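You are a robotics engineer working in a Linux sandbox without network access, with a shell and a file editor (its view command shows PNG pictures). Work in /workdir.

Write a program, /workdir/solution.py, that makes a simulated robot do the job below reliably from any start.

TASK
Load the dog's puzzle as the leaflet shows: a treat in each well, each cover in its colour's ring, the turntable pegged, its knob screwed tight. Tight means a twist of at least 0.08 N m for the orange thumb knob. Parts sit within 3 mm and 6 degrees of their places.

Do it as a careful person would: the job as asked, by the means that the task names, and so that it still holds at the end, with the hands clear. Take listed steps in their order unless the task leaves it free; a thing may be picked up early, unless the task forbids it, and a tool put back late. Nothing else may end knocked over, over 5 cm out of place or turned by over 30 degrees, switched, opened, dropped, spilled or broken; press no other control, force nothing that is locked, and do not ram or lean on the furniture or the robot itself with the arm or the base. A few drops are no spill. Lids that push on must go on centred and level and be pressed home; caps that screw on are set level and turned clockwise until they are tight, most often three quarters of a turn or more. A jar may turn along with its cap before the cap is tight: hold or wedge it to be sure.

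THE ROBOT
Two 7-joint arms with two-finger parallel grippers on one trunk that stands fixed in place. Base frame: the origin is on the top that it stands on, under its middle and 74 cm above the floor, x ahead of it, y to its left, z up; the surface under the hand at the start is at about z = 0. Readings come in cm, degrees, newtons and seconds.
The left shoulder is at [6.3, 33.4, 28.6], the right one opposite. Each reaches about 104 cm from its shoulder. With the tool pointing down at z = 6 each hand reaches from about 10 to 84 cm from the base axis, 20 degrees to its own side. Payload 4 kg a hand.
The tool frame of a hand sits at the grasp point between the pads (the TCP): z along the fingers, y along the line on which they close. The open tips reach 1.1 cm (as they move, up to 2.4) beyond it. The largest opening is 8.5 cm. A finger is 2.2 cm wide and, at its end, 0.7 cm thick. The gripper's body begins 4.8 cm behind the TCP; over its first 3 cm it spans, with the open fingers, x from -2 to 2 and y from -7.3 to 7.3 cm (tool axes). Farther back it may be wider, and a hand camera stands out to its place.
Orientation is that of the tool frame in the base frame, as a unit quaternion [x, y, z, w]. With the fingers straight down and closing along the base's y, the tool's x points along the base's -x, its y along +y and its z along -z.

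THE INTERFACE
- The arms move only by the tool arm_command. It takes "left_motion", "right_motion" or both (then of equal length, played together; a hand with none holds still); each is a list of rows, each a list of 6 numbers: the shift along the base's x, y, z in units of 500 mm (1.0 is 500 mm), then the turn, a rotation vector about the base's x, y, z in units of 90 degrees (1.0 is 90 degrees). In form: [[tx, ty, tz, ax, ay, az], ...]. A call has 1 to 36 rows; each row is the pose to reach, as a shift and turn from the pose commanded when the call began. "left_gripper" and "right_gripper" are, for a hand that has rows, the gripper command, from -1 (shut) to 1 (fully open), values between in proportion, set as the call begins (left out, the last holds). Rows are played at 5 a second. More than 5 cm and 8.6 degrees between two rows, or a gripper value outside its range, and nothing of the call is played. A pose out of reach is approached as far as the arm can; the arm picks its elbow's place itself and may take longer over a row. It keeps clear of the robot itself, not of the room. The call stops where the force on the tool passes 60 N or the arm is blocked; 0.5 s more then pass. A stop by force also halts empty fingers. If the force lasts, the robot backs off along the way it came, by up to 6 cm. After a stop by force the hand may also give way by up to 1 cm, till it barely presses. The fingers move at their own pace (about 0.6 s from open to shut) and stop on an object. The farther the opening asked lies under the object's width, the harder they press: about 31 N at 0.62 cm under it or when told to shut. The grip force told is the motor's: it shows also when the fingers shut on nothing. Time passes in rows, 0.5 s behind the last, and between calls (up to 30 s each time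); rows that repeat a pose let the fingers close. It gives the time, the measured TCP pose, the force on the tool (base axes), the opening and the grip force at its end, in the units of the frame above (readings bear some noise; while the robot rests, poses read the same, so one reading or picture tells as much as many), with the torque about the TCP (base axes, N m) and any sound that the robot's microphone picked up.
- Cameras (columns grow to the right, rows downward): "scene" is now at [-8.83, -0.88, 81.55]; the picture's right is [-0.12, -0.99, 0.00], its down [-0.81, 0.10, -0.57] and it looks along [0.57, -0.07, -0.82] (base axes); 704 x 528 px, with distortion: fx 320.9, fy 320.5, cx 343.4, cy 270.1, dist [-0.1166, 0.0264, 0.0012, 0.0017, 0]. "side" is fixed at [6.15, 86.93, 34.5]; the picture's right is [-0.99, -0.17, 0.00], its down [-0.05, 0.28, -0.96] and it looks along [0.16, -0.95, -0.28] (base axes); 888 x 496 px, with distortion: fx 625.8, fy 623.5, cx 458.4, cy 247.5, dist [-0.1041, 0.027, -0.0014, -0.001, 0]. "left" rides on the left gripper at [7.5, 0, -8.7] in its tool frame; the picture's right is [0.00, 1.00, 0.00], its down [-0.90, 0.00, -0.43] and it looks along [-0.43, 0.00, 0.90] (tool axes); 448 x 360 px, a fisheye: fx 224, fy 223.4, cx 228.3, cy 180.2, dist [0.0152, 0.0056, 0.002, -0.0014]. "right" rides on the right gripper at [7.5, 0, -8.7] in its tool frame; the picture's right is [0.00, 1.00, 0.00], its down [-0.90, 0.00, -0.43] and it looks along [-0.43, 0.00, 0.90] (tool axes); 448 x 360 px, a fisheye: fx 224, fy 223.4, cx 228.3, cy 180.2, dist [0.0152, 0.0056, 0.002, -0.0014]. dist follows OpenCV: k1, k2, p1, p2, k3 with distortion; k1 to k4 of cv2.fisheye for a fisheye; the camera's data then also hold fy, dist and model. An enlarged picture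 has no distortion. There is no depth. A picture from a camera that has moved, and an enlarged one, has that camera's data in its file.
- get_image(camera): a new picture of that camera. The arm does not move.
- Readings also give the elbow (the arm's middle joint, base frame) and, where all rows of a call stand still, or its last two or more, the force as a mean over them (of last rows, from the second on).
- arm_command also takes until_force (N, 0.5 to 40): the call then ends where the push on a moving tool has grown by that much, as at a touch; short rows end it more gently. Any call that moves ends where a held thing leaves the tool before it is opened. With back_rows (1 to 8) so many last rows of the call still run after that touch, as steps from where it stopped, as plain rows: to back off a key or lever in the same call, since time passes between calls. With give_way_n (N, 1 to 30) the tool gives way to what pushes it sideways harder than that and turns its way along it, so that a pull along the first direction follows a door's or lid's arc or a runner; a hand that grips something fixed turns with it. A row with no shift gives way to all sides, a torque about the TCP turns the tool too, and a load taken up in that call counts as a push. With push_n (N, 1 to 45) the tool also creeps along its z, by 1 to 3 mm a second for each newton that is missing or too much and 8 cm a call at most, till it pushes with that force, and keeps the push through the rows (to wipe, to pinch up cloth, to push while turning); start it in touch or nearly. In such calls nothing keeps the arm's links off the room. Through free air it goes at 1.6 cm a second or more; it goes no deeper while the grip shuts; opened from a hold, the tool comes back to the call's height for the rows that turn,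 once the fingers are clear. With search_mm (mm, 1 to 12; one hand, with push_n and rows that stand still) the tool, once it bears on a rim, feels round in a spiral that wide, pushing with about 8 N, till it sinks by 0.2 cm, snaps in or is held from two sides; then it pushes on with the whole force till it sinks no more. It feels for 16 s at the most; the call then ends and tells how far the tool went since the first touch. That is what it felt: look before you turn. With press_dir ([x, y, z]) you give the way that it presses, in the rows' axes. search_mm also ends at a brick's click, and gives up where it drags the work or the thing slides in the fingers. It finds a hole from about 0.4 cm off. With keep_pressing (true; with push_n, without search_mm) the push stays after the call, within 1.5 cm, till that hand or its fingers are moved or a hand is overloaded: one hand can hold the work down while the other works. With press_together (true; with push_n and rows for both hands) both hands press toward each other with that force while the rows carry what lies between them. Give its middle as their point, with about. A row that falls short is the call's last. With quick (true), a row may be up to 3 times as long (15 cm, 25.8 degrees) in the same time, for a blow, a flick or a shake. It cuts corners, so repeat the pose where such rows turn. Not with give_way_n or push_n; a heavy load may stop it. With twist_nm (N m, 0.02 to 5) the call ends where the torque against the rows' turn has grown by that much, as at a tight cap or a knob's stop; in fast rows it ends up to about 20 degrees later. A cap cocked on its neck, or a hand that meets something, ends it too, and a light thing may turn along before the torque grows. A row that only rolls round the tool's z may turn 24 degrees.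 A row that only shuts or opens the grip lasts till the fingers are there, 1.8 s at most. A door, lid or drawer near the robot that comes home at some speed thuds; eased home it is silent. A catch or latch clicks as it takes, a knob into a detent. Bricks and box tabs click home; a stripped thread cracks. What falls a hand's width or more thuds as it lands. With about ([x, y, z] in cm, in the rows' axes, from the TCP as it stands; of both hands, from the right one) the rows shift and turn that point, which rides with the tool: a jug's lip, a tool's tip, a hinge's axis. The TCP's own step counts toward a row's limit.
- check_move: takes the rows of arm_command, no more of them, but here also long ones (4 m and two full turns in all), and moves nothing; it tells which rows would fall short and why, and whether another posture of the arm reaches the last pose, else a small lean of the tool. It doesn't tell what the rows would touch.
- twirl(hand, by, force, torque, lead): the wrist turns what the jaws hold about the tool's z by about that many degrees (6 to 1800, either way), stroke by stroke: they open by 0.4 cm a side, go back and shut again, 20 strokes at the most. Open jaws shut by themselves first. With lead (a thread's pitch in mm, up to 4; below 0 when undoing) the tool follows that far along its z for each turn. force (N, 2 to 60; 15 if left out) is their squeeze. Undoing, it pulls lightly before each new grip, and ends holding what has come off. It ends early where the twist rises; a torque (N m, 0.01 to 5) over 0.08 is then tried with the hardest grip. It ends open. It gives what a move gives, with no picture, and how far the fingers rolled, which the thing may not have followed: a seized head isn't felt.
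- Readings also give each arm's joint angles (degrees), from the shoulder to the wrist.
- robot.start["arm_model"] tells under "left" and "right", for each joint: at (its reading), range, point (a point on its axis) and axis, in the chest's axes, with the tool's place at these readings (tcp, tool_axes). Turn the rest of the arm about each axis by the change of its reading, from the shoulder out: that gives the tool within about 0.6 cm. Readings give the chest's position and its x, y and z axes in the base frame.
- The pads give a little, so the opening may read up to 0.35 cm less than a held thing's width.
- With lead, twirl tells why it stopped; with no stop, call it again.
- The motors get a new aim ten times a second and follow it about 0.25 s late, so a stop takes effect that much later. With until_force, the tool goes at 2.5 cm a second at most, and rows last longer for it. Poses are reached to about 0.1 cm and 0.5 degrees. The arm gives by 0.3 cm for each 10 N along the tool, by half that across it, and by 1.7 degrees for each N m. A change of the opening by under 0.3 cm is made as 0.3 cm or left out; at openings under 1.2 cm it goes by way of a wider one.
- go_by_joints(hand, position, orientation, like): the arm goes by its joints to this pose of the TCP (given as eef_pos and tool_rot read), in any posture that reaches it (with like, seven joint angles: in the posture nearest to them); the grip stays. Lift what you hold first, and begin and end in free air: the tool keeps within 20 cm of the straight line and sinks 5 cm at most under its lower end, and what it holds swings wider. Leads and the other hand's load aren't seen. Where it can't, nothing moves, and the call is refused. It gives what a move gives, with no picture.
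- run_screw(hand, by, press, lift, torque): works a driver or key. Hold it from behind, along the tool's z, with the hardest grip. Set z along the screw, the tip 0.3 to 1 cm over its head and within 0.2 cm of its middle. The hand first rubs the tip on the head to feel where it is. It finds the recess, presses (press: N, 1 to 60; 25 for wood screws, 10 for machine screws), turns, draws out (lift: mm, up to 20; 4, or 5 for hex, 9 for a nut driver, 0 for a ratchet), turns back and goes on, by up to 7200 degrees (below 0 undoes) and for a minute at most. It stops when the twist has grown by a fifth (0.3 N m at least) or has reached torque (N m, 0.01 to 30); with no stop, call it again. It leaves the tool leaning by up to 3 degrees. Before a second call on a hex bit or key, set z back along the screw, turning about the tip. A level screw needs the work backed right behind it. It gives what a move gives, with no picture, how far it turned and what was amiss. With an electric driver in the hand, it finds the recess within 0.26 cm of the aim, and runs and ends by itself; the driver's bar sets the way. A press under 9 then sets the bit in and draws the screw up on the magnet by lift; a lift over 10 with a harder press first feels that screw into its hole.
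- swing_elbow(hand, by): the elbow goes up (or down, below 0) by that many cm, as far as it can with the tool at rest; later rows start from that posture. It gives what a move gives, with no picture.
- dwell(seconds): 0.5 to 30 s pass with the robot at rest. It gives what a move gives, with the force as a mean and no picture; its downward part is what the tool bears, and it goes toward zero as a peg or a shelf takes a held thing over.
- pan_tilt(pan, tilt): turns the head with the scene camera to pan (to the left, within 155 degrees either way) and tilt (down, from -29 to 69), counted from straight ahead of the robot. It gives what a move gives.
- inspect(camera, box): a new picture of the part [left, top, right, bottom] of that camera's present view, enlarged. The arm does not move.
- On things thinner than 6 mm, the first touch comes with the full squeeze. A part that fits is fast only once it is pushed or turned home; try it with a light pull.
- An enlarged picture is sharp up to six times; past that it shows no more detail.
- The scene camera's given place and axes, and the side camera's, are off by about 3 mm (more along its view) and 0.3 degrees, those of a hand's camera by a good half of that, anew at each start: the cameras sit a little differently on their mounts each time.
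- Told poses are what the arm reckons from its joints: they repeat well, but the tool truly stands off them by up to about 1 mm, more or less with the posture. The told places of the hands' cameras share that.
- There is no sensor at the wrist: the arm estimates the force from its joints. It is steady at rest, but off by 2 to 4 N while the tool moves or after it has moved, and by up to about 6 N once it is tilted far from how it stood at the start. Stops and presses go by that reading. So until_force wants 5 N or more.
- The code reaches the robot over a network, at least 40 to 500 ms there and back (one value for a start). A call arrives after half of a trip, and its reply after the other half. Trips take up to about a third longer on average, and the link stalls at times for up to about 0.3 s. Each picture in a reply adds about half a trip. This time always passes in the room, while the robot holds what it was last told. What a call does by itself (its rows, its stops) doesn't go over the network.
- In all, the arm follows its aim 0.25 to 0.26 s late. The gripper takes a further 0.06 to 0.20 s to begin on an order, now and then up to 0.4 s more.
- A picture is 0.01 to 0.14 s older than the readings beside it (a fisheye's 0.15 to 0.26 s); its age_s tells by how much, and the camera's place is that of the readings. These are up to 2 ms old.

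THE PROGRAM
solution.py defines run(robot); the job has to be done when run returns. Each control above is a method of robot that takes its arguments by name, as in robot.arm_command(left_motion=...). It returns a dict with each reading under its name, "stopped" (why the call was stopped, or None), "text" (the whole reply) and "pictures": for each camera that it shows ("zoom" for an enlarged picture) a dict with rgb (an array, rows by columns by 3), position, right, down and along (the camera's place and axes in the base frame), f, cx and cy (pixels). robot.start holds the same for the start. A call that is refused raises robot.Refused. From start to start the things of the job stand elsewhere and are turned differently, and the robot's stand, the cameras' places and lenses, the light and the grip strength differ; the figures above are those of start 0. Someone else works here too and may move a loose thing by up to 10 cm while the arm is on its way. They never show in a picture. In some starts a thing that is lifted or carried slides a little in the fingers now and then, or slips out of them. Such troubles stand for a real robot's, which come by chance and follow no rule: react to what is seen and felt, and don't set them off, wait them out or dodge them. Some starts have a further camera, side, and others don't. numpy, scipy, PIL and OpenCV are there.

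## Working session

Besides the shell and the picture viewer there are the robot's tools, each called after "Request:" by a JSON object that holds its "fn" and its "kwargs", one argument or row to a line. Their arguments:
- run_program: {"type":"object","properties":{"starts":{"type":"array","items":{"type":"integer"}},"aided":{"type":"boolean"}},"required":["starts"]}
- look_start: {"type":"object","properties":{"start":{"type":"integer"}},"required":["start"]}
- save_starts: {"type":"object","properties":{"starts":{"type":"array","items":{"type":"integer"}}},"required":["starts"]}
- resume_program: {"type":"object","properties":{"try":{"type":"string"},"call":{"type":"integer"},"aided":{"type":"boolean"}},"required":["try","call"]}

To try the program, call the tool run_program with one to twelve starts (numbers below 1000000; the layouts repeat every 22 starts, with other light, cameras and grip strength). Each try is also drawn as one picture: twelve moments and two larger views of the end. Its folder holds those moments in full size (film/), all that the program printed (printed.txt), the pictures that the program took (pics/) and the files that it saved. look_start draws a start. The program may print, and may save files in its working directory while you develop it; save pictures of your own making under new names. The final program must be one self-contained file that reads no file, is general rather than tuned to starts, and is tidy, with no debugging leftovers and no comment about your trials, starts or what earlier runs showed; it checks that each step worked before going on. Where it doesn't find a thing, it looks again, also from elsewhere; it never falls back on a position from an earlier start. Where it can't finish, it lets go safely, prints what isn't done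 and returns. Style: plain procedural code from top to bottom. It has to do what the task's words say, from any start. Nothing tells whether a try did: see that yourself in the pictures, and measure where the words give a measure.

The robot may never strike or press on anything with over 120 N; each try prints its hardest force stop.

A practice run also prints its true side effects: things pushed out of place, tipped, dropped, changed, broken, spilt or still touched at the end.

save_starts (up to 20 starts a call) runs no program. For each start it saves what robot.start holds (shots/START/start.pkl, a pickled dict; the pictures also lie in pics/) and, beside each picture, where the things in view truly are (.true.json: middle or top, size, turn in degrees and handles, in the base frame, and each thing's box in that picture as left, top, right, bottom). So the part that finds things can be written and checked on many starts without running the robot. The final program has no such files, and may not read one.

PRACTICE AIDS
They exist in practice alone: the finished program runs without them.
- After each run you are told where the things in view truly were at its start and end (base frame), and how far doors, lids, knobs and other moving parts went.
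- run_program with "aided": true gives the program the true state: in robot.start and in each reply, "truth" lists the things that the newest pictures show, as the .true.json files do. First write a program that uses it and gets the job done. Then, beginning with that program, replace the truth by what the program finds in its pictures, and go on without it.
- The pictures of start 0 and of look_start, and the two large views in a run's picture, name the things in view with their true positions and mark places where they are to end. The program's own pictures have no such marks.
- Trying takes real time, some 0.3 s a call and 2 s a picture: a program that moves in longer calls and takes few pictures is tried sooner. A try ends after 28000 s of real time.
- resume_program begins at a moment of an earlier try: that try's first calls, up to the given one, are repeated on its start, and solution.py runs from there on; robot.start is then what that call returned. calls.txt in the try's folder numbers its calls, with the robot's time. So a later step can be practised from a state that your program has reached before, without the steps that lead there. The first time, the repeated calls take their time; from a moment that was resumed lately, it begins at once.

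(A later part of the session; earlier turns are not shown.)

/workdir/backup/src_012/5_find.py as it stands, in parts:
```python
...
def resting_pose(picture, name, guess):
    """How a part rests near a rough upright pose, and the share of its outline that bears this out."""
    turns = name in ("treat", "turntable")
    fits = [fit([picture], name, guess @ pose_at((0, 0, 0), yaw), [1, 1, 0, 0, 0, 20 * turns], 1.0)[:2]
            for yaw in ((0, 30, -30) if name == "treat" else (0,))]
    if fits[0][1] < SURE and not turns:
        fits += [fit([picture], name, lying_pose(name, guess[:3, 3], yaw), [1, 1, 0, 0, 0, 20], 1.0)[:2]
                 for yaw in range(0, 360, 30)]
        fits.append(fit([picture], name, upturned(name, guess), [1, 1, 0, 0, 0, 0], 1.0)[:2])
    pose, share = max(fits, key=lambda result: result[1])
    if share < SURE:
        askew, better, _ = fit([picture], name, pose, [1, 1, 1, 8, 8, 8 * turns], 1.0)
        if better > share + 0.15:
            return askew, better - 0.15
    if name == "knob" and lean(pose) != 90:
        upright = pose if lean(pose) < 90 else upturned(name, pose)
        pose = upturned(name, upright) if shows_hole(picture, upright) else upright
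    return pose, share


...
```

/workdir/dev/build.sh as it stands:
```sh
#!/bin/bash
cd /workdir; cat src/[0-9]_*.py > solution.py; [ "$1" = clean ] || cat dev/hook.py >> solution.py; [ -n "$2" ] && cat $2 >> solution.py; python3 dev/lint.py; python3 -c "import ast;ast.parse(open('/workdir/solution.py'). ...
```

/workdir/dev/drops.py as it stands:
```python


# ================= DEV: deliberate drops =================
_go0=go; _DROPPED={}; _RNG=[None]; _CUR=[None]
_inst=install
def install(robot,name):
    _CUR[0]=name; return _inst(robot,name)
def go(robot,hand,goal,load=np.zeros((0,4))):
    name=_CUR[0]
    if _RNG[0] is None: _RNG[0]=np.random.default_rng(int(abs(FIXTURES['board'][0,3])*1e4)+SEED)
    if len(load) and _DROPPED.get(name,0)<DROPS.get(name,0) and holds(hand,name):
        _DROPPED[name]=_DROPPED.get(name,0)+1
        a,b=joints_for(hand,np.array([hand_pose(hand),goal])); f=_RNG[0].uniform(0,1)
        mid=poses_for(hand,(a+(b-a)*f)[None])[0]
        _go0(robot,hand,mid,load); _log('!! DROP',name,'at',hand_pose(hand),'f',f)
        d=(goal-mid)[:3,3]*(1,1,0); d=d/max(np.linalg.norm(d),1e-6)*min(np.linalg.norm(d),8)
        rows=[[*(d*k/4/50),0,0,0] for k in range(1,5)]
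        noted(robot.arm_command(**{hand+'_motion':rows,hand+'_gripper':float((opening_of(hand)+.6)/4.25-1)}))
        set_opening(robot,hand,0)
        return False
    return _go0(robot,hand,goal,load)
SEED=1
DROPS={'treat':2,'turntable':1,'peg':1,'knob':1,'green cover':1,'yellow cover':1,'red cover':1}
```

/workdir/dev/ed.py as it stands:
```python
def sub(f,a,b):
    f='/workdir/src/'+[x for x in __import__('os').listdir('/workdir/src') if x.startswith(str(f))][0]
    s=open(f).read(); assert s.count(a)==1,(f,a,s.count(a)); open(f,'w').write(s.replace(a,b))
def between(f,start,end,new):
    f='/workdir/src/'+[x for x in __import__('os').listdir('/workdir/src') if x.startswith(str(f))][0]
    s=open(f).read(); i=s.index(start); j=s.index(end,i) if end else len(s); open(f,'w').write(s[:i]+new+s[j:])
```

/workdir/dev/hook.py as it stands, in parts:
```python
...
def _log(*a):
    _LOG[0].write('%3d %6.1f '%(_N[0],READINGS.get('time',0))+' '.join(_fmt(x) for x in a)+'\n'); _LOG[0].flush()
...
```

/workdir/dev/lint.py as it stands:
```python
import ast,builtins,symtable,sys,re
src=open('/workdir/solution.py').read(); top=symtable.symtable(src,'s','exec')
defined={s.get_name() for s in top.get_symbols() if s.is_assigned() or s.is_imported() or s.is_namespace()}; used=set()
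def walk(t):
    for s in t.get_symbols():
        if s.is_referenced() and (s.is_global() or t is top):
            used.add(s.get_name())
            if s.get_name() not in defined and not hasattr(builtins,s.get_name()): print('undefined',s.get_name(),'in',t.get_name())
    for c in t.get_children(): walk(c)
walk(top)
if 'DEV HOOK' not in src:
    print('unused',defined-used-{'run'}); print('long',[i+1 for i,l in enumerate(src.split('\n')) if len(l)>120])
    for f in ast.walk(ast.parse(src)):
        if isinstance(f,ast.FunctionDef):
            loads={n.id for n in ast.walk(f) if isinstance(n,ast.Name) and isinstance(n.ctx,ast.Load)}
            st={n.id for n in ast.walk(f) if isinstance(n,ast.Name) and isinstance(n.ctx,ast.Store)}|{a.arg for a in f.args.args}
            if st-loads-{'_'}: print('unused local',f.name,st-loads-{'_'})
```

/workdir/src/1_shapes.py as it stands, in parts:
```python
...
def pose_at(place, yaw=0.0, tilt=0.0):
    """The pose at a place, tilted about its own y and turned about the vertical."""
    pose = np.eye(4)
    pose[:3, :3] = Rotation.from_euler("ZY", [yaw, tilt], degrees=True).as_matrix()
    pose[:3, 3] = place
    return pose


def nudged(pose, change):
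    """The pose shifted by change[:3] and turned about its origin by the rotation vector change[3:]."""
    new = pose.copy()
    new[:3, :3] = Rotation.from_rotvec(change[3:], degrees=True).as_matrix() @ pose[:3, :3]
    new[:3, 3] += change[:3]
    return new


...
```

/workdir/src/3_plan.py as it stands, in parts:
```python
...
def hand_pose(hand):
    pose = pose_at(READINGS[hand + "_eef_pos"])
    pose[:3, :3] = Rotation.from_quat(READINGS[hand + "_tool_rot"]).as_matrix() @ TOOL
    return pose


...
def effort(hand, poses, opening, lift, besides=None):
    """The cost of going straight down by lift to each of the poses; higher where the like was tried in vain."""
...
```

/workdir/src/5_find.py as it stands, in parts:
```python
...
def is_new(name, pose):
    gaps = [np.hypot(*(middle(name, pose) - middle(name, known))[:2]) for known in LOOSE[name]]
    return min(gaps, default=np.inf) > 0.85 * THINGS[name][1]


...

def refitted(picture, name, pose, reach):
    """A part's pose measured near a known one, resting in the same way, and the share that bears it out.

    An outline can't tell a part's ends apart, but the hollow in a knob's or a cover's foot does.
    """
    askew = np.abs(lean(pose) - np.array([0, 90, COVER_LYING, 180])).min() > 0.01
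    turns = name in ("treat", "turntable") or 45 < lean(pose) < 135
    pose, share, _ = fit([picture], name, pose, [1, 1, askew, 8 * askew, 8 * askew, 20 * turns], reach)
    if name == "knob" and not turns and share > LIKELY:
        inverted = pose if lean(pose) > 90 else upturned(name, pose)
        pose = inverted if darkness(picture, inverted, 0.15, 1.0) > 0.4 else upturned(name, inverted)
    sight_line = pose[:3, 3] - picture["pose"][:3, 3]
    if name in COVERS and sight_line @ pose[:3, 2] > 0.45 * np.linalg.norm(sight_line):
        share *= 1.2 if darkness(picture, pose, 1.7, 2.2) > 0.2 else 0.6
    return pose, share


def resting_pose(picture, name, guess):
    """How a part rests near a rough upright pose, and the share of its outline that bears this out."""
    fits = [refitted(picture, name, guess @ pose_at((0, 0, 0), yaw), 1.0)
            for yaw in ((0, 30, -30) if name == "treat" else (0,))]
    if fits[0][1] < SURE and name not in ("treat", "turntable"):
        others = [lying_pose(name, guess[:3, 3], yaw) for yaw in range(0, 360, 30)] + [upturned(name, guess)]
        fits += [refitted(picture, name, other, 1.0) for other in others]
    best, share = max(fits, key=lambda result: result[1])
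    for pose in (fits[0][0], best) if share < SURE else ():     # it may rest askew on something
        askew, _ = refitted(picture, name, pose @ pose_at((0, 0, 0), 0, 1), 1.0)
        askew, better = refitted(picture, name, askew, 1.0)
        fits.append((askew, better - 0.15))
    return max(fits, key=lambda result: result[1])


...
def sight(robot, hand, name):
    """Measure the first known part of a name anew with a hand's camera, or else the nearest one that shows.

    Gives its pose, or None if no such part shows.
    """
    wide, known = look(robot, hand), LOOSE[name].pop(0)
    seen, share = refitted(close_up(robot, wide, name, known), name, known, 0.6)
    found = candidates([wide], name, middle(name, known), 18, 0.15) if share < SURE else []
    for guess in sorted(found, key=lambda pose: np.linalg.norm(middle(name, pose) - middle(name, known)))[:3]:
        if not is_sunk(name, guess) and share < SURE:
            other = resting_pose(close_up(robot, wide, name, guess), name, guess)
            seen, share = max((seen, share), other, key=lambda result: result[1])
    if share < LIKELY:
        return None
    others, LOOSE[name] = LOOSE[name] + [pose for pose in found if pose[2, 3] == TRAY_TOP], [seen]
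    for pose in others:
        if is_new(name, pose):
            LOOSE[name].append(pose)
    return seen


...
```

```bash
cd /workdir && cat > /tmp/e.py <<'E'
exec(open('/workdir/dev/ed.py').read())
import re
f='/workdir/src/5_find.py'; s=open(f).read()
s=s.replace('def refitted(picture, name, pose, reach):','def refitted(picture, name, pose):').replace('20 * turns], reach)','20 * turns], 1.0)')
s=s.replace('pose_at((0, 0, 0), yaw), 1.0)\n','pose_at((0, 0, 0), yaw))\n').replace('refitted(picture, name, other, 1.0)','refitted(picture, name, other)')
s=s.replace('pose_at((0, 0, 0), 0, 1), 1.0)','pose_at((0, 0, 0), 0, 1))').replace('refitted(picture, name, askew, 1.0)','refitted(picture, name, askew)').replace('name, known, 0.6)','name, known)')
open(f,'w').write(s)
f='/workdir/dev/drops.py'; s=open(f).read()
s=s.replace("        d=(goal-mid)","""        if TILT.get(name):
            best=None
            for sg in (1,-1):
                for ax in (0,1):
                    r=np.zeros(6); r[2]=4; r[3:]=mid[:3,ax]*sg*TILT[name]; p=nudged(mid,r); c=effort(hand,p[None],4,0)[0]
                    if best is None or c<best[0]: best=(c,p)
            if np.isfinite(best[0]): _go0(robot,hand,best[1],load)
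            _log('!! DROP tilted',hand_pose(hand))
        d=(goal-mid)""")
s=s[:s.index('SEED=1')]+"""SEED=2
DROPS={'treat':1,'turntable':1,'peg':1,'knob':2,'green cover':1,'yellow cover':1,'red cover':1}
TILT={'knob':60,'green cover':55}
"""
open(f,'w').write(s)
E
python3 /tmp/e.py; grep -n "refitted" src/*.py; grep -n "plan_way" dev/*.py; dev/build.sh clean; timeout 550 python3 dev/kin.py 2>&1 | tail -25
```

```text
src/5_find.py:141:def refitted(picture, name, pose):
src/5_find.py:160:    fits = [refitted(picture, name, guess @ pose_at((0, 0, 0), yaw))
src/5_find.py:164:        fits += [refitted(picture, name, other) for other in others]
src/5_find.py:167:        askew, _ = refitted(picture, name, pose @ pose_at((0, 0, 0), 0, 1))
src/5_find.py:168:        askew, better = refitted(picture, name, askew)
src/5_find.py:292:    seen, share = refitted(close_up(robot, wide, name, known), name, known)
unused set()
long []
1404 solution.py
0 ok t502 cpu3 tr:R8 r0 tr:R8 r0 tr:R8 r0 tr:R16 l0 tr:L16 l0 tu:R0 pe:R0 kn:L0 gr:L0 ye:L0 re:R8 ['limit left [ 41.  58.   0.   0.   0. 122. 139.]'] 
1 ok t484 cpu2 tr:R0 r0 tr:R8 r0 tr:R8 r0 tr:R8 r0 tr:R8 r0 tu:L8 pe:L0 kn:L0 gr:R16 ye:L8 re:R8 [] 
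2 ok t441 cpu3 tr:R0 r0 tr:R8 r0 tr:L0 l0 tr:L0 l0 tr:L0 l0 tu:L8 pe:L16 kn:R0 gr:R0 ye:R0 re:R0 ['limit left [  1.   9.   0.  89.   0.  82. 178.]'] 
3 ok t467 cpu3 tr:L0 l0 tr:L0 l0 tr:L8 l0 tr:L0 l0 tr:L0 l0 tu:R8 pe:R0 kn:R0 gr:R0 ye:R0 re:L24 ['limit right [  -3.   17.    0.   85.   -0.   78. -177.]'] 
4 ok t471 cpu3 tr:L0 l0 tr:L8 l0 tr:L0 l0 tr:L0 l0 tr:L8 l0 tu:R0 pe:L0 kn:L0 gr:R0 ye:R0 re:R0 [] 
5 ok t510 cpu3 tr:L0 l0 tr:L0 l0 tr:L8 r0 tr:L0 l0 tr:R16 r0 tu:R8 pe:L0 kn:L0 gr:R0 ye:L0 re:R0 [] 
6 ok t513 cpu3 tr:R8 r0 tr:R8 r0 tr:R8 r0 tr:R16 l0 tr:R16 l0 tu:R0 pe:R0 kn:L0 gr:R8 ye:L0 re:R0 [] 
7 ok t489 cpu5 tr:R8 r0 tr:L0 l0 tr:L0 l0 tr:L8 l0 tr:L8 l0 tu:R0 pe:L0 kn:L0 gr:R0 ye:L0 re:L0 [] 
8 ok t489 cpu3 tr:R8 r0 tr:L0 l0 tr:L0 l0 tr:L16 l0 nonudge tr:L0 l0 tu:R0 pe:L8 kn:L0 gr:L0 ye:L16 re:L0 ['limit right [  7.  13.   0.  87.   0.  79. 173.]'] 
9 ok t505 cpu3 tr:L0 l0 tr:L8 l0 tr:L8 l0 tr:L0 l0 tr:R32 l0 tu:R0 pe:R16 kn:R0 gr:L0 ye:L0 re:R0 ['limit left [ 38.  61.   0.   0.   0. 119. 142.]'] 
10 ok t502 cpu3 tr:R8 r0 tr:R8 r0 tr:R8 r0 tr:L8 l0 tr:R16 l0 tu:R0 pe:L0 kn:L0 gr:R8 ye:L0 re:R32 ['limit left [ 40.  58.   0.   0.   0. 122. 140.]'] 
11 ok t445 cpu2 tr:R0 r0 tr:R0 r0 tr:R8 r0 tr:R0 r0 tr:R8 r0 tu:L8 pe:L0 kn:L0 gr:R0 ye:R0 re:R0 ['limit left [  5.  11.   0.  88.   0.  80. 176.]'] 
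12 ok t478 cpu3 tr:L0 l0 tr:L8 l0 tr:L8 l0 tr:L0 l0 tr:L8 l0 tu:R0 pe:L0 kn:L0 gr:L0 ye:L0 re:R0 [] 
13 ok t497 cpu3 tr:R8 r0 tr:R8 r0 tr:R8 r0 tr:L16 l0 tr:R16 l0 tu:R0 pe:R0 kn:R0 gr:R32 ye:L0 re:R0 [] 
14 ok t493 cpu3 tr:L8 l0 tr:R8 r0 tr:R8 r0 tr:L8 l0 tr:L16 l0 tu:R0 pe:R0 kn:R0 gr:L0 ye:L0 re:R0 [] 
15 ok t489 cpu3 tr:L0 l0 tr:L0 l0 tr:L8 l0 tr:L0 l0 tr:L8 l0 tu:R0 pe:L0 kn:L0 gr:R0 ye:R0 re:R0 [] 
16 ok t469 cpu3 tr:R0 r0 tr:R8 r0 tr:L0 l0 tr:L0 l0 tr:L0 l0 tu:R0 pe:L16 kn:L0 gr:R32 ye:L0 re:L0 [] 
17 ok t512 cpu3 tr:L0 l0 tr:L0 l0 tr:L8 l0 tr:L0 l0 tr:L16 r0 tu:R8 pe:L0 kn:L0 gr:R0 ye:L0 re:R0 [] 
18 ok t464 cpu4 tr:R0 r0 tr:R0 r0 tr:R8 r0 tr:R8 r0 tr:R8 r0 tu:R16 pe:R24 kn:L0 gr:R0 ye:R8 re:R0 ['limit left [  -1.    8.    0.   93.    0.   79. -179.]'] 
19 ok t477 cpu3 tr:R8 r0 tr:R8 r0 tr:R8 r0 tr:L0 l0 tr:L0 l0 tu:R0 pe:L16 kn:L0 gr:L0 ye:L0 re:R0 [] 
20 ok t479 cpu3 tr:L0 l0 tr:L0 l0 tr:L8 l0 tr:L0 l0 tr:L8 l0 tu:L8 pe:L0 kn:L0 gr:R0 ye:L0 re:R0 [] 
21 ok t471 cpu2 tr:L16 l0 tr:R8 r0 tr:R0 r0 tr:R8 r0 tr:R8 r0 tu:L16 pe:L0 kn:L0 gr:R0 ye:R16 re:R0 ['limit left [ 41.  59.   0.   2.   0. 119. 139.]'] 
```

```bash
cd /workdir && cp -r src backup/src_016 && dev/build.sh x dev/drops.py
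```

```text
1508 solution.py
```

Request:
{"fn": "run_program", "kwargs": {
  "starts": [23,25,26,27,28,29,32,35,39,40],
  "aided": true
}}

```text
start 23: the program ran to its end; ended at 2084 s after 1309 calls; force stops 0; side effects: none; picture: runs/016_start23/film.png
truly, at the start (base frame, cm): puzzle board middle [24.3, 20.3, 3.2], turned 97.0 degrees; dog treat middle [19.5, -3.1, 1.3], turned -58.0 degrees; dog treat middle [21.8, -7.8, 1.3], turned -78.0 degrees; dog treat middle [23.7, -12.6, 1.3], turned -46.0 degrees; dog treat middle [15.8, -7.5, 1.3], turned -71.0 degrees; dog treat middle [17.9, -12.5, 1.3], turned -52.0 degrees; red puzzle cover middle [28.0, -23.5, 1.9], turned -2.0 degrees; yellow puzzle cover middle [49.0, 45.8, 1.9], turned 82.0 degrees; green puzzle cover middle [27.4, -30.3, 1.9], turned 90.0 degrees; puzzle turntable middle [18.5, 53.7, 1.0], turned 117.0 degrees; locking peg middle [41.3, 50.9, 2.6], turned -87.0 degrees; orange thumb knob middle [46.2, 38.6, 0.9], turned -16.0 degrees; leaflet middle [52.3, 4.2, 13.3], turned -74.0 degrees; peg stand middle [37.0, 57.5, 1.5], turned -90.0 degrees; treat tray middle [19.3, -8.9, 0.4], turned -66.0 degrees
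truly, at the end (base frame, cm): puzzle board middle [24.3, 20.3, 3.2], turned 97.0 degrees; dog treat middle [22.7, 31.9, 1.9], turned -82.0 degrees; dog treat middle [21.0, 15.3, 1.9], turned -82.0 degrees; dog treat middle [25.7, 9.1, 1.9], turned -83.0 degrees; dog treat middle [19.1, 25.2, 1.9], turned -84.0 degrees; dog treat middle [28.1, 26.4, 1.9], turned -85.0 degrees; red puzzle cover middle [19.1, 25.2, 4.4], turned 9.0 degrees; yellow puzzle cover middle [28.2, 26.4, 4.4], turned 79.0 degrees; green puzzle cover middle [22.8, 31.9, 4.4], turned 56.0 degrees; puzzle turntable middle [25.2, 13.5, 4.2], turned 97.0 degrees; locking peg middle [29.6, 14.1, 4.1], turned -170.0 degrees; orange thumb knob middle [25.2, 13.5, 6.3], turned 110.0 degrees
Done: the puzzle is loaded.
sim 2084.2 real 2520 calls 1303

start 25: the program ran to its end; ended at 922 s after 707 calls; force stops 0; side effects: none; picture: runs/016_start25/film.png
truly, at the start (base frame, cm): puzzle board middle [26.1, -1.3, 3.2], turned -97.0 degrees; dog treat middle [30.3, -24.6, 1.3], turned -76.0 degrees; dog treat middle [31.0, -29.8, 1.3], turned -96.0 degrees; dog treat middle [31.3, -35.0, 1.3], turned -64.0 degrees; dog treat middle [25.4, -27.7, 1.3], turned -89.0 degrees; dog treat middle [25.8, -33.0, 1.3], turned -70.0 degrees; red puzzle cover middle [7.6, -21.7, 1.9], turned -68.0 degrees; yellow puzzle cover middle [45.9, -7.1, 1.9], turned 44.0 degrees; green puzzle cover middle [46.4, -25.3, 1.9], turned -53.0 degrees; puzzle turntable middle [20.6, 37.0, 1.0], turned 171.0 degrees; locking peg middle [34.1, 21.7, 2.6], turned 39.0 degrees; orange thumb knob middle [44.4, 8.0, 0.9], turned 50.0 degrees; leaflet middle [62.7, -2.2, 13.3], turned -91.0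 degrees; treat tray middle [28.2, -30.1, 0.4], turned -84.0 degrees
truly, at the end (base frame, cm): puzzle board middle [26.1, -1.3, 3.2], turned -97.0 degrees; dog treat middle [30.6, 2.8, 1.9], turned -97.0 degrees; dog treat middle [29.9, -7.4, 1.9], turned -99.0 degrees; dog treat middle [24.5, -12.9, 1.9], turned -97.0 degrees; dog treat middle [20.9, -6.2, 1.9], turned -97.0 degrees; dog treat middle [27.5, 10.0, 1.9], turned -7.0 degrees; red puzzle cover middle [7.6, -21.7, 1.9], turned -68.0 degrees; yellow puzzle cover middle [45.9, -7.1, 1.9], turned 44.0 degrees; green puzzle cover middle [46.4, -25.3, 1.9], turned -53.0 degrees; puzzle turntable middle [27.0, 5.5, 4.2], turned -97.0 degrees; locking peg middle [22.5, 6.0, 4.1], turned 162.0 degrees; orange thumb knob middle [49.5, -3.5, 1.6], turned 117.0 degrees
Stopped: the knob was not found. Not done: knob, green cover, yellow cover, red cover.
sim 921.7 real 1019 calls 707

start 26: the program ran to its end; ended at 1340 s after 946 calls; force stops 0; side effects: none; picture: runs/016_start26/film.png
truly, at the start (base frame, cm): puzzle board middle [31.4, 2.4, 3.2], turned 6.0 degrees; dog treat middle [26.5, -19.4, 1.3], turned -92.0 degrees; dog treat middle [25.8, -24.6, 1.3], turned -112.0 degrees; dog treat middle [24.6, -29.7, 1.3], turned -80.0 degrees; dog treat middle [20.9, -21.0, 1.3], turned -105.0 degrees; dog treat middle [19.9, -26.3, 1.3], turned -86.0 degrees; red puzzle cover middle [45.5, -24.7, 1.9], turned 43.0 degrees; yellow puzzle cover middle [45.9, 24.5, 1.9], turned -65.0 degrees; green puzzle cover middle [48.3, -36.3, 1.9], turned 4.0 degrees; puzzle turntable middle [29.2, 27.9, 1.0], turned -108.0 degrees; locking peg middle [34.4, 42.0, 2.6], turned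 -67.0 degrees; orange thumb knob middle [48.5, 35.8, 0.9], turned -58.0 degrees; leaflet middle [63.4, 7.4, 13.3], turned -89.0 degrees; treat tray middle [23.0, -24.1, 0.4], turned -100.0 degrees
truly, at the end (base frame, cm): puzzle board middle [31.3, 2.4, 3.2], turned 6.0 degrees; dog treat middle [36.5, 7.5, 1.9], turned -83.0 degrees; dog treat middle [20.1, 1.3, 1.9], turned -81.0 degrees; dog treat middle [37.4, -1.5, 1.9], turned 8.0 degrees; dog treat middle [26.5, 5.8, 1.9], turned -87.0 degrees; dog treat middle [43.0, 3.6, 1.9], turned -82.0 degrees; red puzzle cover middle [36.3, 7.5, 4.4], turned 28.0 degrees; yellow puzzle cover middle [37.3, -1.5, 4.4], turned -142.0 degrees; green puzzle cover middle [42.9, 3.5, 4.4], turned -102.0 degrees; puzzle turntable middle [24.6, 1.7, 4.2], turned 6.0 degrees; locking peg middle [25.0, -2.7, 4.1], turned -151.0 degrees; orange thumb knob middle [24.6, 1.8, 6.3], turned -59.0 degrees
Done: the puzzle is loaded.
sim 1340.3 real 1869 calls 946

start 27: the program ran to its end; ended at 1616 s after 1140 calls; force stops 1, the hardest at 76 N; side effects: none; picture: runs/016_start27/film.png
truly, at the start (base frame, cm): puzzle board middle [26.1, 8.9, 3.2], turned 111.0 degrees; dog treat middle [27.3, -17.3, 1.3], turned -64.0 degrees; dog treat middle [29.0, -22.2, 1.3], turned -84.0 degrees; dog treat middle [30.3, -27.2, 1.3], turned -52.0 degrees; dog treat middle [23.1, -21.3, 1.3], turned -77.0 degrees; dog treat middle [24.6, -26.4, 1.3], turned -58.0 degrees; red puzzle cover middle [42.9, -28.2, 1.9], turned 153.0 degrees; yellow puzzle cover middle [42.2, 32.2, 1.9], turned -175.0 degrees; green puzzle cover middle [46.2, -1.6, 1.9], turned -149.0 degrees; puzzle turntable middle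 [21.1, 36.8, 1.0], turned -93.0 degrees; locking peg middle [54.5, 32.3, 2.6], turned 168.0 degrees; orange thumb knob middle [43.8, 5.8, 0.9], turned 5.0 degrees; leaflet middle [61.6, 5.1, 13.3], turned -92.0 degrees; treat tray middle [26.4, -23.0, 0.4], turned -72.0 degrees; peg stand middle [37.0, 47.5, 1.5], turned -90.0 degrees
truly, at the end (base frame, cm): puzzle board middle [26.0, 8.9, 3.2], turned 111.0 degrees; dog treat middle [23.9, 3.3, 1.9], turned -69.0 degrees; dog treat middle [30.0, -1.7, 1.9], turned -69.0 degrees; dog treat middle [19.7, 12.4, 1.9], turned -67.0 degrees; dog treat middle [21.8, 19.8, 1.9], turned -71.0 degrees; dog treat middle [28.4, 15.7, 1.9], turned 18.0 degrees; red puzzle cover middle [19.7, 12.4, 4.4], turned -149.0 degrees; yellow puzzle cover middle [28.3, 15.7, 4.4], turned 177.0 degrees; green puzzle cover middle [21.9, 19.9, 4.4], turned 127.0 degrees; puzzle turntable middle [28.4, 2.5, 4.2], turned 111.0 degrees; locking peg middle [32.6, 4.2, 4.1], turned 128.0 degrees; orange thumb knob middle [28.4, 2.6, 6.3], turned 77.0 degrees
Done: the puzzle is loaded.
sim 1616.2 real 2297 calls 1140

start 28: the program ran to its end; ended at 1936 s after 1271 calls; force stops 0; side effects: none; picture: runs/016_start28/film.png
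truly, at the start (base frame, cm): puzzle board middle [28.0, -15.0, 3.2], turned -85.0 degrees; dog treat middle [27.9, -42.5, 1.3], turned -108.0 degrees; dog treat middle [25.8, -47.3, 1.3], turned -128.0 degrees; dog treat middle [23.2, -51.8, 1.3], turned -96.0 degrees; dog treat middle [22.1, -42.5, 1.3], turned -121.0 degrees; dog treat middle [19.7, -47.3, 1.3], turned -102.0 degrees; red puzzle cover middle [38.5, -58.4, 1.9], turned 133.0 degrees; yellow puzzle cover middle [51.1, 19.1, 1.9], turned -174.0 degrees; green puzzle cover middle [45.4, -32.8, 1.9], turned 138.0 degrees; puzzle turntable middle [15.1, 15.8, 1.0], turned -117.0 degrees; locking peg middle [46.8, -10.6, 2.6], turned 4.0 degrees; orange thumb knob middle [46.2, 33.5, 0.9], turned 139.0 degrees; leaflet middle [62.9, -13.5, 13.3], turned -90.0 degrees; treat tray middle [23.3, -46.1, 0.4], turned -116.0 degrees
truly, at the end (base frame, cm): puzzle board middle [27.9, -14.9, 3.2], turned -85.0 degrees; dog treat middle [23.9, -20.9, 1.9], turned -84.0 degrees; dog treat middle [31.4, -10.1, 1.9], turned -82.0 degrees; dog treat middle [33.0, -20.0, 1.9], turned 7.0 degrees; dog treat middle [26.7, -3.6, 1.9], turned 5.0 degrees; dog treat middle [29.2, -26.7, 1.9], turned -85.0 degrees; red puzzle cover middle [33.1, -20.0, 4.4], turned -166.0 degrees; yellow puzzle cover middle [23.9, -20.9, 4.4], turned -147.0 degrees; green puzzle cover middle [29.1, -26.6, 4.4], turned -172.0 degrees; puzzle turntable middle [27.3, -8.2, 4.2], turned -85.0 degrees; locking peg middle [22.8, -8.6, 4.1], turned -165.0 degrees; orange thumb knob middle [27.3, -8.2, 6.3], turned 164.0 degrees
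Done: the puzzle is loaded.
sim 1936.4 real 2419 calls 1265

start 29: the program ran to its end; ended at 729 s after 643 calls; force stops 0; side effects: none; picture: runs/016_start29/film.png
truly, at the start (base frame, cm): puzzle board middle [25.3, 6.2, 3.2], turned -153.0 degrees; dog treat middle [26.3, -16.3, 1.3], turned -83.0 degrees; dog treat middle [26.4, -21.5, 1.3], turned -103.0 degrees; dog treat middle [26.0, -26.7, 1.3], turned -71.0 degrees; dog treat middle [21.0, -18.7, 1.3], turned -96.0 degrees; dog treat middle [20.8, -24.1, 1.3], turned -77.0 degrees; red puzzle cover middle [41.3, -13.2, 1.9], turned -79.0 degrees; yellow puzzle cover middle [42.5, 30.1, 1.9], turned 35.0 degrees; green puzzle cover middle [48.7, -8.4, 1.9], turned -82.0 degrees; puzzle turntable middle [28.4, 31.3, 1.0], turned -173.0 degrees; locking peg middle [63.1, 38.2, 2.6], turned 37.0 degrees; orange thumb knob middle [29.7, 43.9, 0.9], turned 107.0 degrees; leaflet middle [63.6, 4.7, 13.3], turned -92.0 degrees; treat tray middle [23.6, -21.4, 0.4], turned -91.0 degrees; peg stand middle [37.0, 47.5, 1.5], turned -90.0 degrees
truly, at the end (base frame, cm): puzzle board middle [25.3, 6.2, 3.2], turned -153.0 degrees; dog treat middle [18.2, 7.6, 1.9], turned -62.0 degrees; dog treat middle [31.2, 4.8, 1.9], turned 117.0 degrees; dog treat middle [14.9, 0.8, 1.9], turned -63.0 degrees; dog treat middle [22.5, -0.5, 1.9], turned -63.0 degrees; red puzzle cover middle [41.3, -13.2, 1.9], turned -79.0 degrees; yellow puzzle cover middle [42.5, 30.1, 1.9], turned 35.0 degrees; green puzzle cover middle [48.7, -8.4, 1.9], turned -82.0 degrees; puzzle turntable middle [31.4, 9.2, 4.2], turned -152.0 degrees; locking peg middle [29.3, 13.2, 4.1], turned -1.0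 degrees; orange thumb knob middle [11.1, 30.0, 1.6], turned 35.0 degrees
Stopped: the knob was not found. Not done: knob, green cover, yellow cover, red cover.
sim 729.0 real 898 calls 643

start 32: the program ran to its end; ended at 1568 s after 946 calls; force stops 0; side effects: none; picture: runs/016_start32/film.png
truly, at the start (base frame, cm): puzzle board middle [26.8, -10.2, 3.2], turned -102.0 degrees; dog treat middle [30.7, -36.2, 1.3], turned -79.0 degrees; dog treat middle [31.1, -41.4, 1.3], turned -99.0 degrees; dog treat middle [31.1, -46.6, 1.3], turned -67.0 degrees; dog treat middle [25.6, -39.0, 1.3], turned -92.0 degrees; dog treat middle [25.8, -44.4, 1.3], turned -73.0 degrees; red puzzle cover middle [15.6, -40.3, 1.9], turned 29.0 degrees; yellow puzzle cover middle [44.9, -10.2, 1.9], turned 118.0 degrees; green puzzle cover middle [51.0, -31.2, 1.9], turned -160.0 degrees; puzzle turntable middle [19.7, 17.5, 1.0], turned -87.0 degrees; locking peg middle [44.3, 34.3, 2.6], turned 126.0 degrees; orange thumb knob middle [40.6, 14.7, 0.9], turned -172.0 degrees; leaflet middle [64.7, -5.7, 13.3], turned -90.0 degrees; treat tray middle [28.3, -41.5, 0.4], turned -87.0 degrees; peg stand middle [37.0, 32.5, 1.5], turned -90.0 degrees
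truly, at the end (base frame, cm): puzzle board middle [26.6, -10.1, 3.2], turned -102.0 degrees; dog treat middle [30.0, -16.6, 1.9], turned -102.0 degrees; dog treat middle [24.3, -21.6, 1.9], turned -102.0 degrees; dog treat middle [20.9, -14.5, 1.9], turned -12.0 degrees; dog treat middle [31.5, -6.6, 1.9], turned -12.0 degrees; dog treat middle [29.0, 0.9, 1.9], turned -13.0 degrees; red puzzle cover middle [30.0, -16.5, 4.4], turned 77.0 degrees; yellow puzzle cover middle [21.0, -14.5, 4.4], turned 100.0 degrees; green puzzle cover middle [24.2, -21.5, 4.4], turned 146.0 degrees; puzzle turntable middle [28.1, -3.5, 4.2], turned -103.0 degrees; locking peg middle [23.7, -2.6, 4.1], turned 74.0 degrees; orange thumb knob middle [28.1, -3.5, 6.3], turned 18.0 degrees
Done: the puzzle is loaded.
sim 1568.2 real 2038 calls 946

start 35: the program ran to its end; ended at 1414 s after 792 calls; force stops 0; side effects: none; picture: runs/016_start35/film.png
truly, at the start (base frame, cm): puzzle board middle [27.7, -16.1, 3.2], turned -88.0 degrees; dog treat middle [30.0, -39.6, 1.3], turned -85.0 degrees; dog treat middle [29.9, -44.9, 1.3], turned -105.0 degrees; dog treat middle [29.3, -50.0, 1.3], turned -73.0 degrees; dog treat middle [24.7, -41.9, 1.3], turned -98.0 degrees; dog treat middle [24.3, -47.3, 1.3], turned -79.0 degrees; red puzzle cover middle [43.4, -38.7, 1.9], turned -103.0 degrees; yellow puzzle cover middle [54.3, 18.0, 1.9], turned -48.0 degrees; green puzzle cover middle [10.0, -43.1, 1.9], turned 44.0 degrees; puzzle turntable middle [17.0, 12.6, 1.0], turned -93.0 degrees; locking peg middle [36.0, 4.7, 2.6], turned 16.0 degrees; orange thumb knob middle [43.8, -1.2, 0.9], turned -149.0 degrees; leaflet middle [61.2, -14.0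, 13.3], turned -86.0 degrees; treat tray middle [27.1, -44.7, 0.4], turned -93.0 degrees
truly, at the end (base frame, cm): puzzle board middle [27.7, -16.1, 3.2], turned -88.0 degrees; dog treat middle [31.4, -11.3, 1.9], turned 3.0 degrees; dog treat middle [28.2, -27.7, 1.9], turned 2.0 degrees; dog treat middle [27.3, -4.8, 1.9], turned 2.0 degrees; dog treat middle [32.6, -21.3, 1.9], turned -60.0 degrees; red puzzle cover middle [32.5, -21.4, 4.4], turned -55.0 degrees; yellow puzzle cover middle [23.4, -21.8, 4.4], turned -80.0 degrees; green puzzle cover middle [28.2, -27.7, 4.4], turned 152.0 degrees; puzzle turntable middle [27.5, -9.3, 4.2], turned -88.0 degrees; locking peg middle [23.0, -9.4, 4.1], turned -126.0 degrees; orange thumb knob middle [27.4, -9.3, 6.3], turned 24.0 degrees
Done: the puzzle is loaded.
sim 1413.5 real 1760 calls 792

start 39: the program ran to its end; ended at 1777 s after 1090 calls; force stops 0; side effects: none; picture: runs/016_start39/film.png
truly, at the start (base frame, cm): puzzle board middle [21.3, 5.2, 3.2], turned 96.0 degrees; dog treat middle [23.8, -18.3, 1.3], turned -89.0 degrees; dog treat middle [23.4, -23.5, 1.3], turned -109.0 degrees; dog treat middle [22.4, -28.6, 1.3], turned -77.0 degrees; dog treat middle [18.4, -20.1, 1.3], turned -102.0 degrees; dog treat middle [17.6, -25.5, 1.3], turned -83.0 degrees; red puzzle cover middle [38.6, -21.3, 1.9], turned 154.0 degrees; yellow puzzle cover middle [47.6, 53.4, 1.9], turned 15.0 degrees; green puzzle cover middle [43.4, 5.5, 1.9], turned 161.0 degrees; puzzle turntable middle [21.7, 37.2, 1.0], turned 2.0 degrees; locking peg middle [55.7, 44.2, 2.6], turned 51.0 degrees; orange thumb knob middle [37.7, 35.6, 0.9], turned -144.0 degrees; leaflet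 middle [63.3, 3.7, 13.3], turned -86.0 degrees; peg stand middle [37.0, 47.5, 1.5], turned -90.0 degrees; treat tray middle [20.6, -23.1, 0.4], turned -97.0 degrees
truly, at the end (base frame, cm): puzzle board middle [21.3, 5.1, 3.2], turned 96.0 degrees; dog treat middle [20.2, 16.7, 1.9], turned -84.0 degrees; dog treat middle [16.1, 10.0, 1.9], turned -85.0 degrees; dog treat middle [22.4, -6.1, 1.9], turned 3.0 degrees; dog treat middle [25.3, 11.0, 1.9], turned -84.0 degrees; dog treat middle [18.0, 0.1, 1.9], turned -84.0 degrees; red puzzle cover middle [16.2, 10.1, 4.4], turned -149.0 degrees; yellow puzzle cover middle [25.3, 11.2, 4.4], turned -20.0 degrees; green puzzle cover middle [20.1, 16.8, 4.4], turned 132.0 degrees; puzzle turntable middle [22.0, -1.6, 4.2], turned 96.0 degrees; locking peg middle [26.5, -1.2, 4.1], turned -49.0 degrees; orange thumb knob middle [22.0, -1.6, 6.3], turned 47.0 degrees
Done: the puzzle is loaded.
sim 1776.5 real 2280 calls 1090

start 40: the program ran to its end; ended at 2572 s after 1510 calls; force stops 0; side effects: none; picture: runs/016_start40/film.png
truly, at the start (base frame, cm): puzzle board middle [24.6, 13.5, 3.2], turned -178.0 degrees; dog treat middle [29.6, -10.7, 1.3], turned -66.0 degrees; dog treat middle [31.2, -15.6, 1.3], turned -86.0 degrees; dog treat middle [32.3, -20.7, 1.3], turned -54.0 degrees; dog treat middle [25.2, -14.5, 1.3], turned -79.0 degrees; dog treat middle [26.6, -19.7, 1.3], turned -60.0 degrees; red puzzle cover middle [51.5, -19.1, 1.9], turned 68.0 degrees; yellow puzzle cover middle [37.7, 33.2, 1.9], turned -34.0 degrees; green puzzle cover middle [37.6, -2.1, 1.9], turned -2.0 degrees; puzzle turntable middle [21.9, 42.8, 1.0], turned 87.0 degrees; locking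 peg middle [16.7, 29.2, 2.6], turned -80.0 degrees; orange thumb knob middle [47.5, 56.9, 0.9], turned 95.0 degrees; treat tray middle [28.5, -16.4, 0.4], turned -74.0 degrees; leaflet middle [63.6, 9.2, 13.3], turned -87.0 degrees; peg stand middle [37.0, 52.5, 1.5], turned -90.0 degrees
truly, at the end (base frame, cm): puzzle board middle [24.6, 13.5, 3.2], turned -178.0 degrees; dog treat middle [19.3, 8.8, 1.9], turned -92.0 degrees; dog treat middle [13.6, 13.0, 1.9], turned -103.0 degrees; dog treat middle [36.0, 13.8, 1.9], turned 5.0 degrees; dog treat middle [29.3, 9.8, 1.9], turned -92.0 degrees; dog treat middle [19.0, 18.0, 1.9], turned 1.0 degrees; red puzzle cover middle [19.3, 8.7, 4.4], turned 44.0 degrees; yellow puzzle cover middle [19.0, 18.0, 4.4], turned -108.0 degrees; green puzzle cover middle [13.0, 13.2, 4.4], turned -171.0 degrees; puzzle turntable middle [31.5, 13.7, 4.2], turned -178.0 degrees; locking peg middle [31.3, 18.2, 4.1], turned -103.0 degrees; orange thumb knob middle [31.4, 13.7, 6.3], turned 47.0 degrees
Done: the puzzle is loaded.
sim 2571.6 real 3157 calls 1490
```

```bash
cd /workdir; (python3 dev/harvest.py 'runs/016*' >/dev/null 2>&1 &) ; n=$(grep -n "STOP" runs/016_start27/log.txt | grep -v -E "as much|twist" | head -1 | cut -d: -f1); grep "STOP" runs/016_start*/log.txt | grep -v -E "as much|twist" | sed -E 's/ +/ /g' | cut -c1-260; head -n $((n+6)) runs/016_start27/log.txt | tail -n 60 | grep -v -E "survey (corner|table|leaflet|stand|green|yellow|red|treat|turn)| fit " | sed -E 's/ +/ /g' | cut -c1-200 | tail -32
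```

```text
runs/016_start25/log.txt:441 555.7 . arm r {'push_n': 8, 'search_mm': 4} [24.33 5.79 7.02] w 2.16 F [-0.40 -0.50 5.20] [40, 56, -1, 84, -34, 78, -30] STOP stopped in row 3 (right hand): it sank and bears again, or is held from two sides; the commanded pose is 
runs/016_start26/log.txt:714 1048.8 . arm l [37.46 -15.19 10.55] w 2.69 F [0.50 0.80 -1.70] [80, 54, 0, 82, 54, 66, -111] STOP stopped in row 5 (left hand): the held thing left the tool; the commanded pose is now the measured one 
runs/016_start27/log.txt:768 966.3 . go_ l [62.99 50.32 28.20] w 5.64 F [0.70 0.60 1.40] [-20, 40, 1, 53, -7, 85, -105] STOP stopped (left hand): the force on the tool passed its limit at 76 N (the readings are from after the stop); th 
runs/016_start27/log.txt:808 1028.5 . go_ l [64.05 49.95 13.40] w 2.97 F [-14.10 -5.00 12.60] [-26, 45, 3, 76, -29, 58, -86] STOP stopped (left hand): the held thing left the tool; the commanded pose is now the measured one 
runs/016_start27/log.txt:1064 1515.6 . arm l {'push_n': 8, 'search_mm': 4} [30.11 16.44 5.75] w 4.56 F [-0.30 0.40 0.70] [7, 57, -1, 98, -24, 78, -12] STOP stopped in row 3 (left hand): it sank and bears again, or is held from two sides; the commanded pose is 
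runs/016_start28/log.txt:307 402.8 . arm r [15.16 15.72 12.61] w 0.00 F [0.40 0.50 0.80] [77, 36, -3, 92, 2, 52, -3] STOP stopped in row 7 (right hand): the held thing left the tool; the commanded pose is now the measured one 
runs/016_start28/log.txt:1131 1752.0 . arm l [43.89 -4.66 10.64] w 2.75 F [-3.70 -0.80 -0.70] [62, 68, 1, 47, 32, 102, 20] STOP stopped in row 5 (left hand): the held thing left the tool; the commanded pose is now the measured one 
runs/016_start35/log.txt:600 1113.4 . go_ r [17.48 -43.60 13.01] w 0.00 F [-1.50 -0.80 1.40] [-45, 24, -1, 128, 0, 60, -1] STOP stopped (right hand): the held thing left the tool; the commanded pose is now the measured one 
runs/016_start39/log.txt:857 1431.6 . arm l [14.29 26.58 10.50] w 0.59 F [-0.40 1.10 -1.10] [47, 38, 2, 129, 2, 61, -136] STOP stopped in row 5 (left hand): the held thing left the tool; the commanded pose is now the measured one 
766 958.7 survey board <29.15 2.72 3.20 y110.7 l0.0>
766 958.7 survey peg []
766 958.7 survey knob [<61.80 56.54 -0.28 y-0.7 l22.7>] ERR [9.14, 79.95, -0.35] yaw -23.7 tilt 0
766 958.7 plan knob <61.80 56.54 -0.28 y-0.7 l22.7> -> [left <62.49 56.53 2.96 y151.5 l5.9> <53.00 -23.50 0.00 y-0.0 l0.0>]
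767 958.7 . arm l {'left_gripper': 0.12941176470588256} [32.02 31.99 62.02] w 4.81 F [1.20 -1.20 1.00] [4, -19, 0, 68, 2, 100, -3] 
768 966.3 . go_ l [62.99 50.32 28.20] w 5.64 F [0.70 0.60 1.40] [-20, 40, 1, 53, -7, 85, -105] STOP stopped (left hand): the force on the tool passed its limit at 76 N (the readings are from after the
769 971.7 . go_ l [55.80 47.71 39.74] w 5.56 F [1.20 -0.10 1.00] [-20, 28, 1, 54, -7, 97, -105] 
770 973.2 . go_ l [58.47 54.57 25.53] w 5.56 F [0.60 -0.40 0.80] [-26, 41, -1, 57, -5, 86, -125] 
771 974.9 . go_ l [62.47 56.95 13.07] w 5.75 F [-1.80 3.30 6.90] [-25, 52, 1, 58, -6, 73, -124] 
```

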